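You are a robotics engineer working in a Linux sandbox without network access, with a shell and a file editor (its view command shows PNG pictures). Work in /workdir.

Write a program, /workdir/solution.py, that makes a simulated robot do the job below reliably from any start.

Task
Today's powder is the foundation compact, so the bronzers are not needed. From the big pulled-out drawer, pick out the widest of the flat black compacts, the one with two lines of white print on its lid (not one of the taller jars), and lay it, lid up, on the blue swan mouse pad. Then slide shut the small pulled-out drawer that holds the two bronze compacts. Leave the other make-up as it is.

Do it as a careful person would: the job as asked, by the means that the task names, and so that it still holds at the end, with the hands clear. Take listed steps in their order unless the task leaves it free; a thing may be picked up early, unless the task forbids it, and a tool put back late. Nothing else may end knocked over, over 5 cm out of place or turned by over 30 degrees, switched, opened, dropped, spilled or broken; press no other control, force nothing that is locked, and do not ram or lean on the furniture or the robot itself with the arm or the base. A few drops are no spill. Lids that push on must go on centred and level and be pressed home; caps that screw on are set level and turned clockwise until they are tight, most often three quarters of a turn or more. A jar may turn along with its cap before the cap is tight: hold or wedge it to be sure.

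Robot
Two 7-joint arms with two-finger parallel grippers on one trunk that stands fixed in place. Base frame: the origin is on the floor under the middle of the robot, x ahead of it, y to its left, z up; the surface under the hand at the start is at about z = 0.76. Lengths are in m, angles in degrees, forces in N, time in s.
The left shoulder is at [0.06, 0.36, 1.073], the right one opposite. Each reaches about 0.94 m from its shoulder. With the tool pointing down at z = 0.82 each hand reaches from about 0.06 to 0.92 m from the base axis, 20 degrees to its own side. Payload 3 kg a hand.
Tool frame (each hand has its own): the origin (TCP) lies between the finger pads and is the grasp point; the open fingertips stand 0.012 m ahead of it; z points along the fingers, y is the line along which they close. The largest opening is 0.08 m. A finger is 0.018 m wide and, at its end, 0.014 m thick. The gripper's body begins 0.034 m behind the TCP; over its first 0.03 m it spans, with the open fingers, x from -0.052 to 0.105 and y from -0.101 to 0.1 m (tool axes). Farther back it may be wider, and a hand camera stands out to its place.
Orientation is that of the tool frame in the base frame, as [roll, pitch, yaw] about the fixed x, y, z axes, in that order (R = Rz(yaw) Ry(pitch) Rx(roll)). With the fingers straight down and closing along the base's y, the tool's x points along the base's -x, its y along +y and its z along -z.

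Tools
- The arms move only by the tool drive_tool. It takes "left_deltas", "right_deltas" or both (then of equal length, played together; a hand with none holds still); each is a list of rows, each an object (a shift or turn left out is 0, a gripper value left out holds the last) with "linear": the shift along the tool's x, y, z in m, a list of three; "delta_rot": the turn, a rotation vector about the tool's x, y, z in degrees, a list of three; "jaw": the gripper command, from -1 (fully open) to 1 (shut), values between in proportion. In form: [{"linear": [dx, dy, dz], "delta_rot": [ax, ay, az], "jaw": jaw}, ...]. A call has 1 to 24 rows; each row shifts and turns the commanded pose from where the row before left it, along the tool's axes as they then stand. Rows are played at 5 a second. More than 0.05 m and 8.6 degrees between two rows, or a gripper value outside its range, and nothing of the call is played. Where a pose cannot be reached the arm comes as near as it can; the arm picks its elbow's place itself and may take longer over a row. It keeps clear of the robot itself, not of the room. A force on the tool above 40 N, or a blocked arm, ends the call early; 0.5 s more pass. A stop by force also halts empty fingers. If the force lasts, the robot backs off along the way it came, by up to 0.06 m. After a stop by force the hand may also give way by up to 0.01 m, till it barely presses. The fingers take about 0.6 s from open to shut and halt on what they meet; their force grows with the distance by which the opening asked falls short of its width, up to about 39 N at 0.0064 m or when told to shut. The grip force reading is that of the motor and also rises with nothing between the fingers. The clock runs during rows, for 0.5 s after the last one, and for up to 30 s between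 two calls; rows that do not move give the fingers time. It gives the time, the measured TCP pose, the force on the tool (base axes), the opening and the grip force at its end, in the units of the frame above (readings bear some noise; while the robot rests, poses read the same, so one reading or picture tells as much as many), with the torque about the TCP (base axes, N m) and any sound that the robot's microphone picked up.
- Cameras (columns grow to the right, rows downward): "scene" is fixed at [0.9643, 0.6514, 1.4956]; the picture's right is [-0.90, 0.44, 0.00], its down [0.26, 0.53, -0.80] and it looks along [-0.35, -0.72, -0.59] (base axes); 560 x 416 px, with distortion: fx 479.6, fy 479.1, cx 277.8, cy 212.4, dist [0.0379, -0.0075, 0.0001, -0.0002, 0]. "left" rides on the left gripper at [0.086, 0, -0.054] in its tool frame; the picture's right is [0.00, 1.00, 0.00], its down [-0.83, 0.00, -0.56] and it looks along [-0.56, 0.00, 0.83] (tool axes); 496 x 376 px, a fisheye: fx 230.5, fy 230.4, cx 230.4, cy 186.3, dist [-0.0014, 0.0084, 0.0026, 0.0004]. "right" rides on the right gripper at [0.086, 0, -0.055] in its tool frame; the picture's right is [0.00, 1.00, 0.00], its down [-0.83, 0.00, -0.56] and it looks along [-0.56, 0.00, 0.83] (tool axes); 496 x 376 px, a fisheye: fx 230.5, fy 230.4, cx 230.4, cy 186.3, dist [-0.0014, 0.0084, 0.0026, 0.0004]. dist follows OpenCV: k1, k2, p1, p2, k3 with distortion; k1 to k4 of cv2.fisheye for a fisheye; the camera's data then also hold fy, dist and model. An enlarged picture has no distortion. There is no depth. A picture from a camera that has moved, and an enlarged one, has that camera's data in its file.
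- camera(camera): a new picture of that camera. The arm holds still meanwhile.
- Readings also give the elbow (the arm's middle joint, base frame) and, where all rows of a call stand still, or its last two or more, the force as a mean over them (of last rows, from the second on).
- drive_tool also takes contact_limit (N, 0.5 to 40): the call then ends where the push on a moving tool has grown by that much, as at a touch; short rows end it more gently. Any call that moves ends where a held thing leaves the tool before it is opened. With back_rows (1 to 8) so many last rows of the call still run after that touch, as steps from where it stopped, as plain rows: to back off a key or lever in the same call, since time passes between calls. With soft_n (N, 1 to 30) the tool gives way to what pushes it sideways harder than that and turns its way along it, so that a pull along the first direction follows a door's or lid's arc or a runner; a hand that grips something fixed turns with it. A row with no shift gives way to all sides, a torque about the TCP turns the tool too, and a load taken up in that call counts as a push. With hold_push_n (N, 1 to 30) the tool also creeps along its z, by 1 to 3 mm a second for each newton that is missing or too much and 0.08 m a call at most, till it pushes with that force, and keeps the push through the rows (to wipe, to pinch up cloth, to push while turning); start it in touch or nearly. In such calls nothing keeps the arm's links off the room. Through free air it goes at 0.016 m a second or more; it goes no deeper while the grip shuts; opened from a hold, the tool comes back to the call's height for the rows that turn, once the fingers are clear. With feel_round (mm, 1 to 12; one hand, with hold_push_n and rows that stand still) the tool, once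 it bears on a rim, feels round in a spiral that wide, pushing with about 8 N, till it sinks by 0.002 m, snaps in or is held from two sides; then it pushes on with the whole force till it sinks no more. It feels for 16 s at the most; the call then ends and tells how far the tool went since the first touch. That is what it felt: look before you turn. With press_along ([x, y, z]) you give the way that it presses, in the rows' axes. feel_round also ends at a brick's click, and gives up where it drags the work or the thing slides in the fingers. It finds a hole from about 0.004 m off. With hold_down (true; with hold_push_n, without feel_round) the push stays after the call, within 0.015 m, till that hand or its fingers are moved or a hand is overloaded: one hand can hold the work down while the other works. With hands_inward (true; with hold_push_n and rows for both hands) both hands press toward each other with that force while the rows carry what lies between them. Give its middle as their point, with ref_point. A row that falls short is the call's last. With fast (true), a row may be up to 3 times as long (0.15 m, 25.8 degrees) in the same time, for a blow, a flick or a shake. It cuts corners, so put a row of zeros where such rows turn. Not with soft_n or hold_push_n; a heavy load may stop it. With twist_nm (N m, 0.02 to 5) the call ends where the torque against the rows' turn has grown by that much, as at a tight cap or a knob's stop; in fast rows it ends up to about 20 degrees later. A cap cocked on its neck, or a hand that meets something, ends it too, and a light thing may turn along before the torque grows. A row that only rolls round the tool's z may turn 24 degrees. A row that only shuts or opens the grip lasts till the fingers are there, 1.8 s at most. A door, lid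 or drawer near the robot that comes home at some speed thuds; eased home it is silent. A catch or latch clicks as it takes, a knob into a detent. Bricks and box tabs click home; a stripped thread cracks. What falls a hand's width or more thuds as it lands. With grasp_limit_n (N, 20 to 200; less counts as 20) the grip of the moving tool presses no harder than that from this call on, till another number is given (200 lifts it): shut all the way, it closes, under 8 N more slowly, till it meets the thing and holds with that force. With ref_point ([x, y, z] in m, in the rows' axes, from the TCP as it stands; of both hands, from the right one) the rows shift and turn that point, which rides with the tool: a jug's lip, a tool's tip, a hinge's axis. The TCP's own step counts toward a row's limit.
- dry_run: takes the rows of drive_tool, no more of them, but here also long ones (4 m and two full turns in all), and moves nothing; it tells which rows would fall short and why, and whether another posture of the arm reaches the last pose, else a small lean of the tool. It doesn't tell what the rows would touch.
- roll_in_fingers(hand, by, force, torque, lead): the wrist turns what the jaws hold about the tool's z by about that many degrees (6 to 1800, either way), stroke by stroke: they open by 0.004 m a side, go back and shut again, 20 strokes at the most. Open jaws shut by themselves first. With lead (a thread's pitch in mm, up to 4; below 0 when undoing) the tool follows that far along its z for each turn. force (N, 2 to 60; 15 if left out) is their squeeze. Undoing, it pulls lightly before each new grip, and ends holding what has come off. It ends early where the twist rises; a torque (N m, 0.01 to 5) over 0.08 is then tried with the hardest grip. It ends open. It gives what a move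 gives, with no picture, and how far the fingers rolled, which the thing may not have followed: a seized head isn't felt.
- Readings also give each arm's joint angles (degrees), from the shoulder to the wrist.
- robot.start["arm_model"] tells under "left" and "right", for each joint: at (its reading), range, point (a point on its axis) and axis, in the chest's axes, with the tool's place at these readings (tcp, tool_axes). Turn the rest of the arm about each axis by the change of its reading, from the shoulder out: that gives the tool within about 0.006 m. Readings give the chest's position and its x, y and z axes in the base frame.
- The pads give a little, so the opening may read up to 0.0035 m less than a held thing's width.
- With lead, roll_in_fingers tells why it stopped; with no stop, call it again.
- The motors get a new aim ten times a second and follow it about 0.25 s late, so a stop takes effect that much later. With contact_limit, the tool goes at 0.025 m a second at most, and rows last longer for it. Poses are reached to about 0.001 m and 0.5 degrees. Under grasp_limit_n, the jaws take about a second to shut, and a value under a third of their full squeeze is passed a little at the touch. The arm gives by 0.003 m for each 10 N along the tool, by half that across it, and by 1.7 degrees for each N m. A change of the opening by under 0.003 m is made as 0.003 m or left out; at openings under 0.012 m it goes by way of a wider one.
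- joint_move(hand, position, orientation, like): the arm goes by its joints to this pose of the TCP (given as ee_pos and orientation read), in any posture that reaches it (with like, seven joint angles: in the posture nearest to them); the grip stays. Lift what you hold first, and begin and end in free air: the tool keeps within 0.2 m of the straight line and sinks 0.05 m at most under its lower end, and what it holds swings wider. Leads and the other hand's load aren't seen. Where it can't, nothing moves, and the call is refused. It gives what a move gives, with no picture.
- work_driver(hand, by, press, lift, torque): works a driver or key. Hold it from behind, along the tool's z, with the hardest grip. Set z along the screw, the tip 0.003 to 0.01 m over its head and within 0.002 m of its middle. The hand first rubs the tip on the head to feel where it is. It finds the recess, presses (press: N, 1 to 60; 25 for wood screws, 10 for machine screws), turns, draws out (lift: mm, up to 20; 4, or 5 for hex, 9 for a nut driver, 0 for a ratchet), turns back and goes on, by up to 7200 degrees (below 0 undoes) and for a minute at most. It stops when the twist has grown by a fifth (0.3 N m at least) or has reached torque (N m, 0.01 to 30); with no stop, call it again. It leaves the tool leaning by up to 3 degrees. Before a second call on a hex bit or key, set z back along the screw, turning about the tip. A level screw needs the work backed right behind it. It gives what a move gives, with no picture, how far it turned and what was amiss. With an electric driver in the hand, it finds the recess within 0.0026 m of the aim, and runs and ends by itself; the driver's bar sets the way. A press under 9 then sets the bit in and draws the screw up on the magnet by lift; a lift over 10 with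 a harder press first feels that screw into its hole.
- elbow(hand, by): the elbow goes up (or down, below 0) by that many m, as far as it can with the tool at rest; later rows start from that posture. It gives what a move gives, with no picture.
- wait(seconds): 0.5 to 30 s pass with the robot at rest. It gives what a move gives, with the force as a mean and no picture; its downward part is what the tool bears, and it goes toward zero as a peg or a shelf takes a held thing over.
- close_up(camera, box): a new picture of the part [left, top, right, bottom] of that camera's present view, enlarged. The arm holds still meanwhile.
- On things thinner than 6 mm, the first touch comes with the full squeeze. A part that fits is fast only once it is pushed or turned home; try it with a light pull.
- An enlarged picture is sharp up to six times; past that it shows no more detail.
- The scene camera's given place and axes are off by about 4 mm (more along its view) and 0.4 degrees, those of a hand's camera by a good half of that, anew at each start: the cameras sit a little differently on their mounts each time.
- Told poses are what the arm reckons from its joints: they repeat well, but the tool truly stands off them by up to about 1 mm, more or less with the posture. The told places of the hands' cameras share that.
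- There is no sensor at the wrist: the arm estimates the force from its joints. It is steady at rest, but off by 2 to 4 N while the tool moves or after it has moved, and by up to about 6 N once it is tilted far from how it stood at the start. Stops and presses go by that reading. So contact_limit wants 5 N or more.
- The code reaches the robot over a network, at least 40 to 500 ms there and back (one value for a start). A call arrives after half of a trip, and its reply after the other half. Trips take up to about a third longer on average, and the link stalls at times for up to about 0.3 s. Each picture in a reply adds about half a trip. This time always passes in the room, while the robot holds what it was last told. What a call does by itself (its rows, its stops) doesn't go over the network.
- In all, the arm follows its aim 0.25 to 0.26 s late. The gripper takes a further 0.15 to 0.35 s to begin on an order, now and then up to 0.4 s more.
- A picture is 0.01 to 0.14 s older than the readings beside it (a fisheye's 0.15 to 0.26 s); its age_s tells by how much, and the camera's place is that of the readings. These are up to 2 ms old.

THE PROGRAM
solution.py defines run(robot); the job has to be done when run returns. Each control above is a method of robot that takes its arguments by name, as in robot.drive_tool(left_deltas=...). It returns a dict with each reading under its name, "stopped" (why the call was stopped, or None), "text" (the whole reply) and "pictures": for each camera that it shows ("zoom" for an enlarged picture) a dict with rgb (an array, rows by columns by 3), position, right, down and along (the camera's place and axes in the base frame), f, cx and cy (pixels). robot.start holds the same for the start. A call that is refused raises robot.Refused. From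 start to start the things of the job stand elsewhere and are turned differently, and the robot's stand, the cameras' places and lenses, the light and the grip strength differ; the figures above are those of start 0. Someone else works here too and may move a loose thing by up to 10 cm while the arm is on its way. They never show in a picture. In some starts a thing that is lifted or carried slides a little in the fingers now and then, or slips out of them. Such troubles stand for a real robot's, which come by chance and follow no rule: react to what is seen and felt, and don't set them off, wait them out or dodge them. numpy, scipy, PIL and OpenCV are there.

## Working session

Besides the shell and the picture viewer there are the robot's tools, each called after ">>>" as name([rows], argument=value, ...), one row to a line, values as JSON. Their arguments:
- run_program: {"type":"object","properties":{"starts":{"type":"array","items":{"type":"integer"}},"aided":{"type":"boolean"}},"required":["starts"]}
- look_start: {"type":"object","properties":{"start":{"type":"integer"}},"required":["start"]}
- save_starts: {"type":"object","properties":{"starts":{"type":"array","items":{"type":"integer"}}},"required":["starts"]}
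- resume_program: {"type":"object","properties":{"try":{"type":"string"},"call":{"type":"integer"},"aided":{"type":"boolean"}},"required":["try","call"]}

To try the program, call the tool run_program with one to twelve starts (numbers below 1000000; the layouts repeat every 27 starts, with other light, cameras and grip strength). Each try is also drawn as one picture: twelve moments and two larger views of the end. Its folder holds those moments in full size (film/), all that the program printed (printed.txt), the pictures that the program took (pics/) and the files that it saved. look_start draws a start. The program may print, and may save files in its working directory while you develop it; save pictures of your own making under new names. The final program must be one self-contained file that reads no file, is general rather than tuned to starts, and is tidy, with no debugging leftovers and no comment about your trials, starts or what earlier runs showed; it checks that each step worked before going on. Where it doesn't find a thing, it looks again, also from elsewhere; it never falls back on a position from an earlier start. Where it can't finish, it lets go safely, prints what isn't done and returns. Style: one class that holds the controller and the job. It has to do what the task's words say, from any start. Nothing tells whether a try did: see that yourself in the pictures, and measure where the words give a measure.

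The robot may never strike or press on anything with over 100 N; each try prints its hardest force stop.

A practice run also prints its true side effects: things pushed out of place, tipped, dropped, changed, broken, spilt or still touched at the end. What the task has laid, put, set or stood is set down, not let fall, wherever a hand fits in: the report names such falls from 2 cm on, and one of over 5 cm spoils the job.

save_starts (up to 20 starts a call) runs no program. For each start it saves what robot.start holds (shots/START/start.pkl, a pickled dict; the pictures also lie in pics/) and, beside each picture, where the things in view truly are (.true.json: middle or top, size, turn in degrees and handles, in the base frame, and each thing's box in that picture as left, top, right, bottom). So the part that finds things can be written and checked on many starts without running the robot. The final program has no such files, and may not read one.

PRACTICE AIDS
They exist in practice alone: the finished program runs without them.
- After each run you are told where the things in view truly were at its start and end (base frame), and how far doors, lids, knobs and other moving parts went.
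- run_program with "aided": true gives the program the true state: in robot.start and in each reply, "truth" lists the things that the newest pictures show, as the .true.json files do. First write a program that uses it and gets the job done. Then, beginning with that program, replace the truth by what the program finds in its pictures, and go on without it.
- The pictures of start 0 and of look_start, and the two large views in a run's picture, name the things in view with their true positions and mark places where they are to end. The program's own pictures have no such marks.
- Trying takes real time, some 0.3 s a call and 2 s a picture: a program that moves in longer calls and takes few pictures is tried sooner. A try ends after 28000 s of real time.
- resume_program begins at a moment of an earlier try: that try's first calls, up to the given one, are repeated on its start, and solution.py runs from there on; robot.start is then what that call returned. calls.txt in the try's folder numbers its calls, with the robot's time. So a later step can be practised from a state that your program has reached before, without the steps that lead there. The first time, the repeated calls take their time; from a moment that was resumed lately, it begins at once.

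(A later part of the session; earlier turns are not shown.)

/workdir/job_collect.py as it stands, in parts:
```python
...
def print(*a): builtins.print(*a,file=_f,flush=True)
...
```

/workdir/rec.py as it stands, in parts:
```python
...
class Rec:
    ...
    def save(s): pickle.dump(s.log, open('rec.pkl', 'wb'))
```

```bash
cd /workdir && for s in 318 319 320 321 322 323 324 325 326; do echo -n "$s printed[$(cat runs/040_start$s/printed.txt)] "; awk '{c=$4; if(c=="drive_tool")c="d"; else if(c=="wait")c="w"; else if(c=="close_up")c="Z"; else if(c=="camera")c="C"; else if(c=="joint_move")c="J"; printf "%s",c} END{print ""}' runs/040_start$s/calls.txt; done
python3 - <<'E'
from PIL import Image, ImageDraw
import glob,os
dirs=sorted(glob.glob('runs/038_*')+glob.glob('runs/039_*')+glob.glob('runs/040_*'))
im=Image.new('RGB',(7*180,4*180))
for i,d in enumerate(dirs):
    fs=sorted(glob.glob(d+'/pics/*.png'))
    last_scene=max(k for k,f in enumerate(fs) if f.endswith('_scene.png'))
    z=[f for f in fs[:last_scene] if f.endswith('_zoom.png')][-1]
    a=Image.open(z); w,h=a.size; r=int(min(w,h)*0.3)
    a=a.crop((w//2-r,h//2-r,w//2+r,h//2+r)).resize((180,180),Image.LANCZOS)
    ImageDraw.Draw(a).text((3,3),d[-3:],fill='red')
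    im.paste(a,(180*(i%7),180*(i//7)))
im.save('ends_lid.png')
E
```

```text
318 printed[] dwZdwZddwCCCdddwZdwZdwZdwZddwZdwddddddwCCCdddddwZdwZdwZwCCCddJdwCdwCdwZdwZdddddddwZdwZd
319 printed[] dwZdwZddwCCCddwZdwZdwZdwZdwZdwddddddwCCCdddddwZdwZdwZwCCCddJdwCdwCdwZdwZdddddddwZdwZd
320 printed[] dwZdwZddwCCCddwZdwZdwZdwZwCCCdwZdwddddddwCCCdddddwZdwZdwZwCCCddJdwCdwCdwZdwZdddddddwZdwZd
321 printed[] dwZdwZddwCCCddwZdwZdwZdwZdwZdwddddddwCCCdddddwZdwZdwZwCCCddJdwCdwCdwZdwZdddddddwZdwZd
322 printed[] dwZdwZddwCCCdddwZdwZdwZdwZddwZdwddddddwCCCddddddJdwZdwZdwZwCCCdwCdwCdwZdwZdddddddwZdwZd
323 printed[] dwZdwZddwCCCdddwZdwZdwZdwZddwZdwddddddwCCCdddddwZdwZdwZwCCCddJdwCdwCdwZdwZdddddddwZdwZd
324 printed[] dwZdwZddwCCCddwZdwZdwZdwZdwZdwddddddwCCCdddddwZdwZdwZwCCCddJdwCdwCdwZdwZdddddddwZdwZd
325 printed[] dwZdwZddwCCCddwZdwZdwZdwZdwZdwddddddwCCCdddddwZdwZdwZwCCCddJdwCdwCdwZdwZdddddddwZdwZd
326 printed[] dwZdwZddwCCCddwZdwZdwZdwZdwZdwddddddddwZdwZdwZdwZdwdddddddwCCCddddddJdwZdwZdwZwCCCdwCdwCdwZdwZdddddddwZdwZd
```

View /workdir/ends_lid.png

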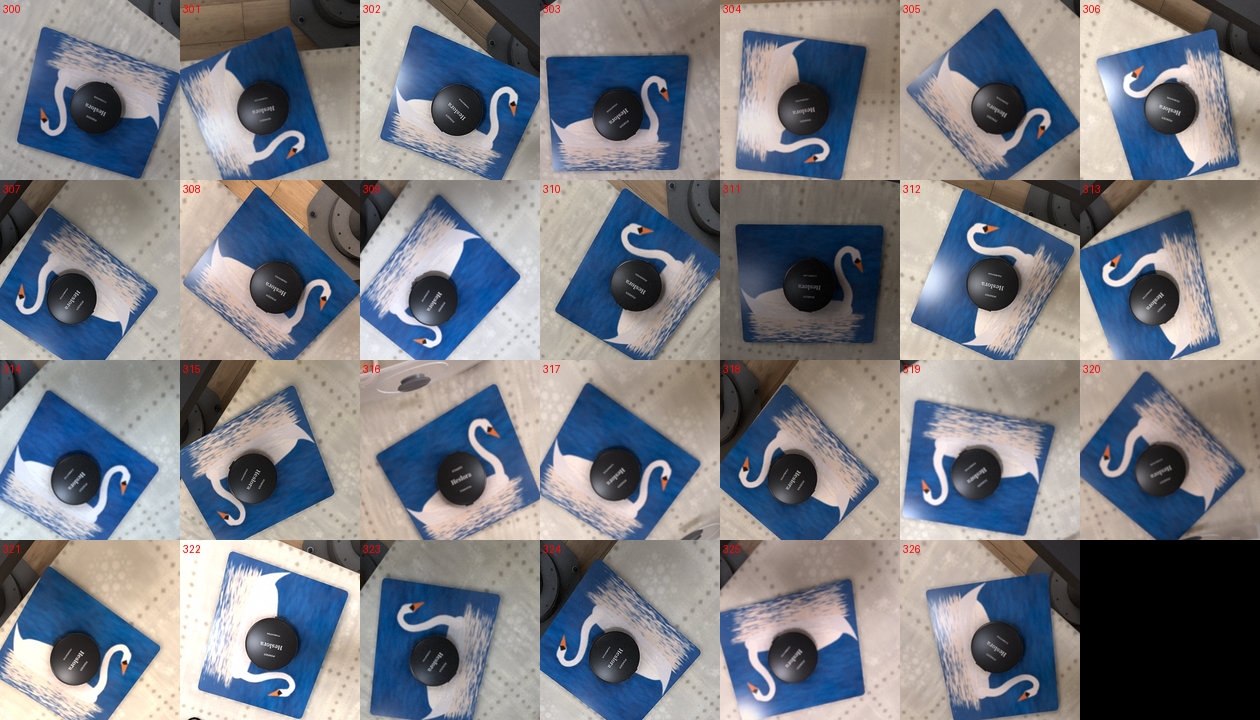

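View /workdir/runs/040_start326/film.png

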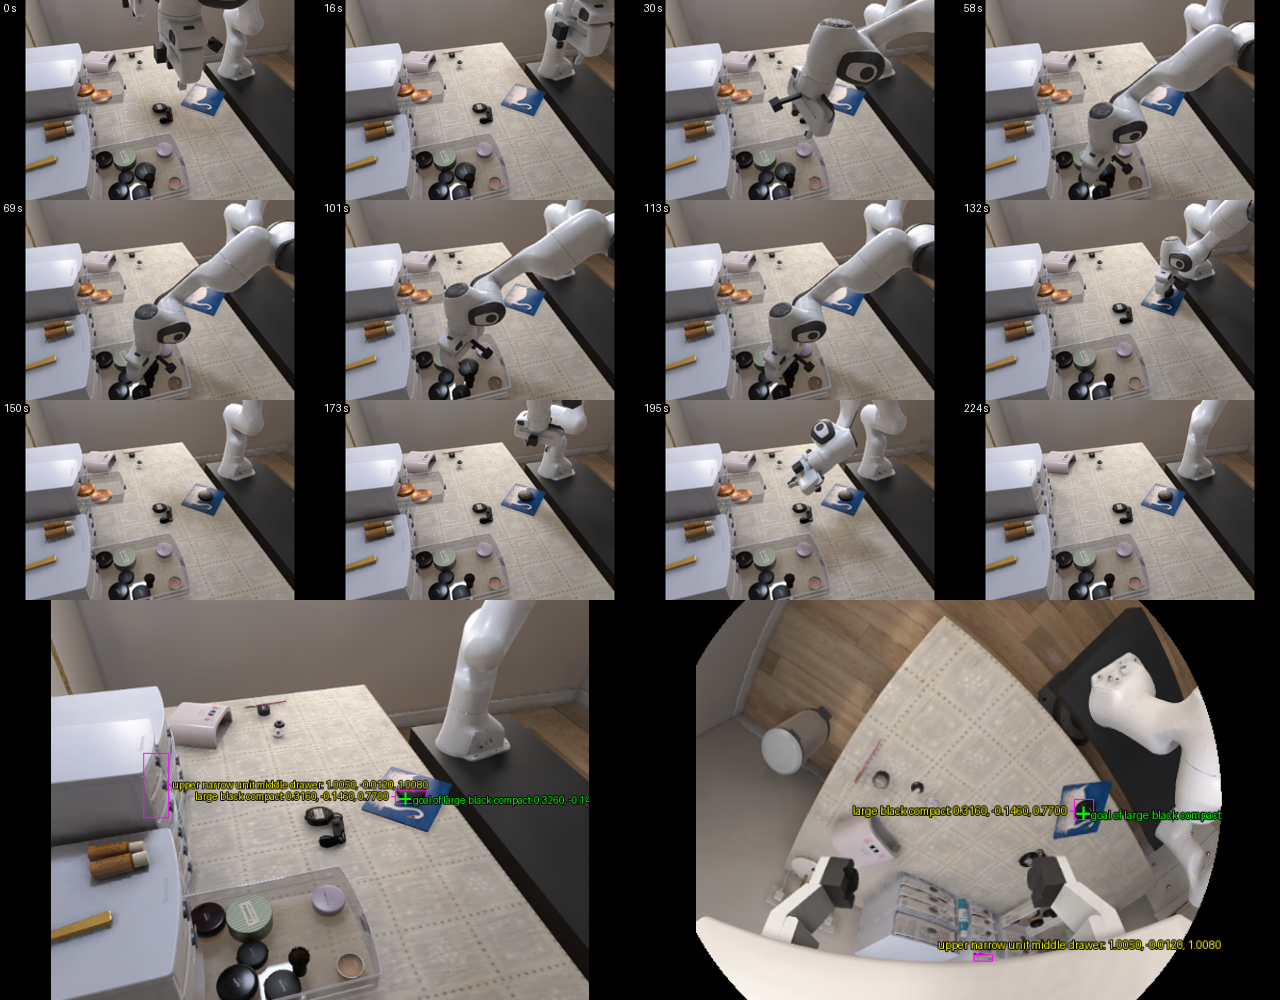

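View /workdir/runs/039_start310/film.png

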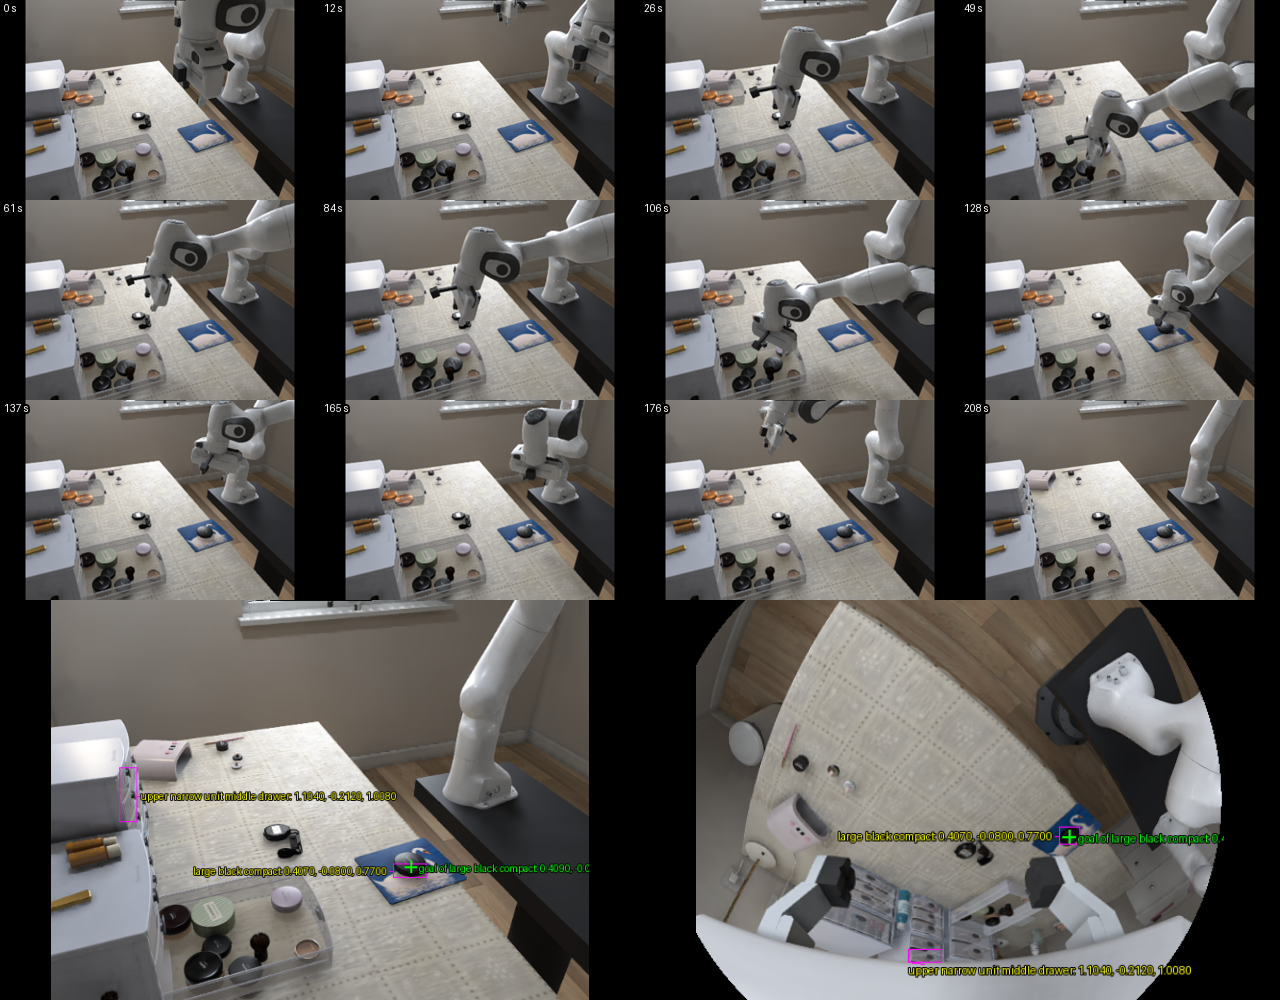

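```bash
cd /workdir && sed -n 27,41p runs/040_start326/calls.txt; python3 - <<'E'
from PIL import Image
import glob
z=sorted(glob.glob('runs/040_start326/pics/*_zoom.png'))
print(z[3:11])
im=Image.new('RGB',(1000,500))
for i,f in enumerate((z[3],z[7])):
    a=Image.open(f); w,h=a.size; r=int(min(w,h)*0.35)
    im.paste(a.crop((w//2-r,h//2-r,w//2+r,h//2+r)).resize((500,500),Image.LANCZOS),(500*i,0))
im.save('look326.png')
E
md5sum solution.py final_v3.py runs/040_start326/solution.py; python3 -m pyflakes solution.py; grep -n "#" solution.py | grep -v -- "-----"
```

```text
27 54.2 s wait
28 54.5 s close_up
29 57.8 s drive_tool
30 59.6 s wait
31 60.7 s drive_tool
32 63.2 s drive_tool
33 65.2 s drive_tool
34 67.2 s drive_tool
35 68.5 s drive_tool
36 70.4 s drive_tool
37 72.7 s drive_tool
38 77.0 s drive_tool
39 78.9 s wait
40 79.2 s close_up
41 80.9 s drive_tool
['runs/040_start326/pics/023_zoom.png', 'runs/040_start326/pics/026_zoom.png', 'runs/040_start326/pics/030_zoom.png', 'runs/040_start326/pics/034_zoom.png', 'runs/040_start326/pics/050_zoom.png', 'runs/040_start326/pics/054_zoom.png', 'runs/040_start326/pics/057_zoom.png', 'runs/040_start326/pics/061_zoom.png']
e3cd22e8bac7cd45c578dbc712477483  solution.py
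e3cd22e8bac7cd45c578dbc712477483  final_v3.py
e3cd22e8bac7cd45c578dbc712477483  runs/040_start326/solution.py
29:    # The two notches between the shut finger pads, in the tool frame.
31:    # The hand as boxes in the tool frame: x from, x to, |y| from, |y| to, z of the leading face.
python3.13: No module named pyflakes
```

View /workdir/look326.png

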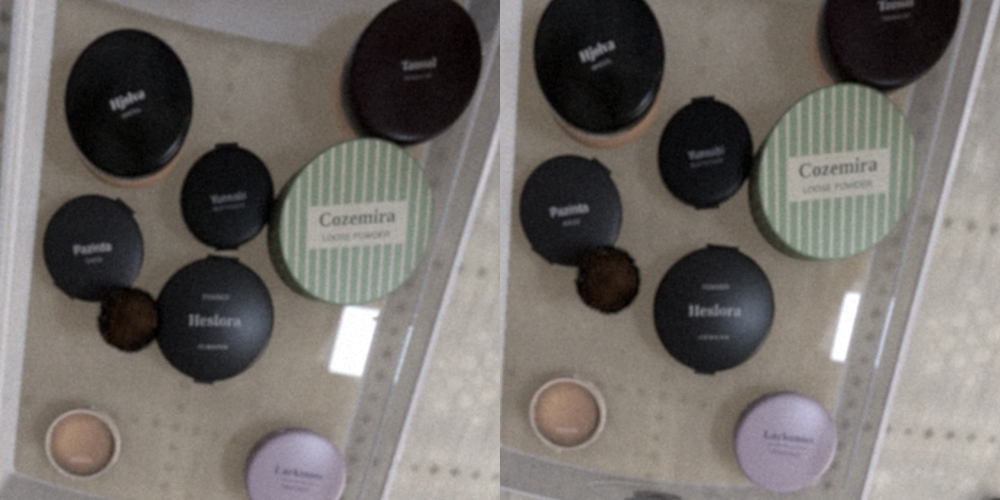

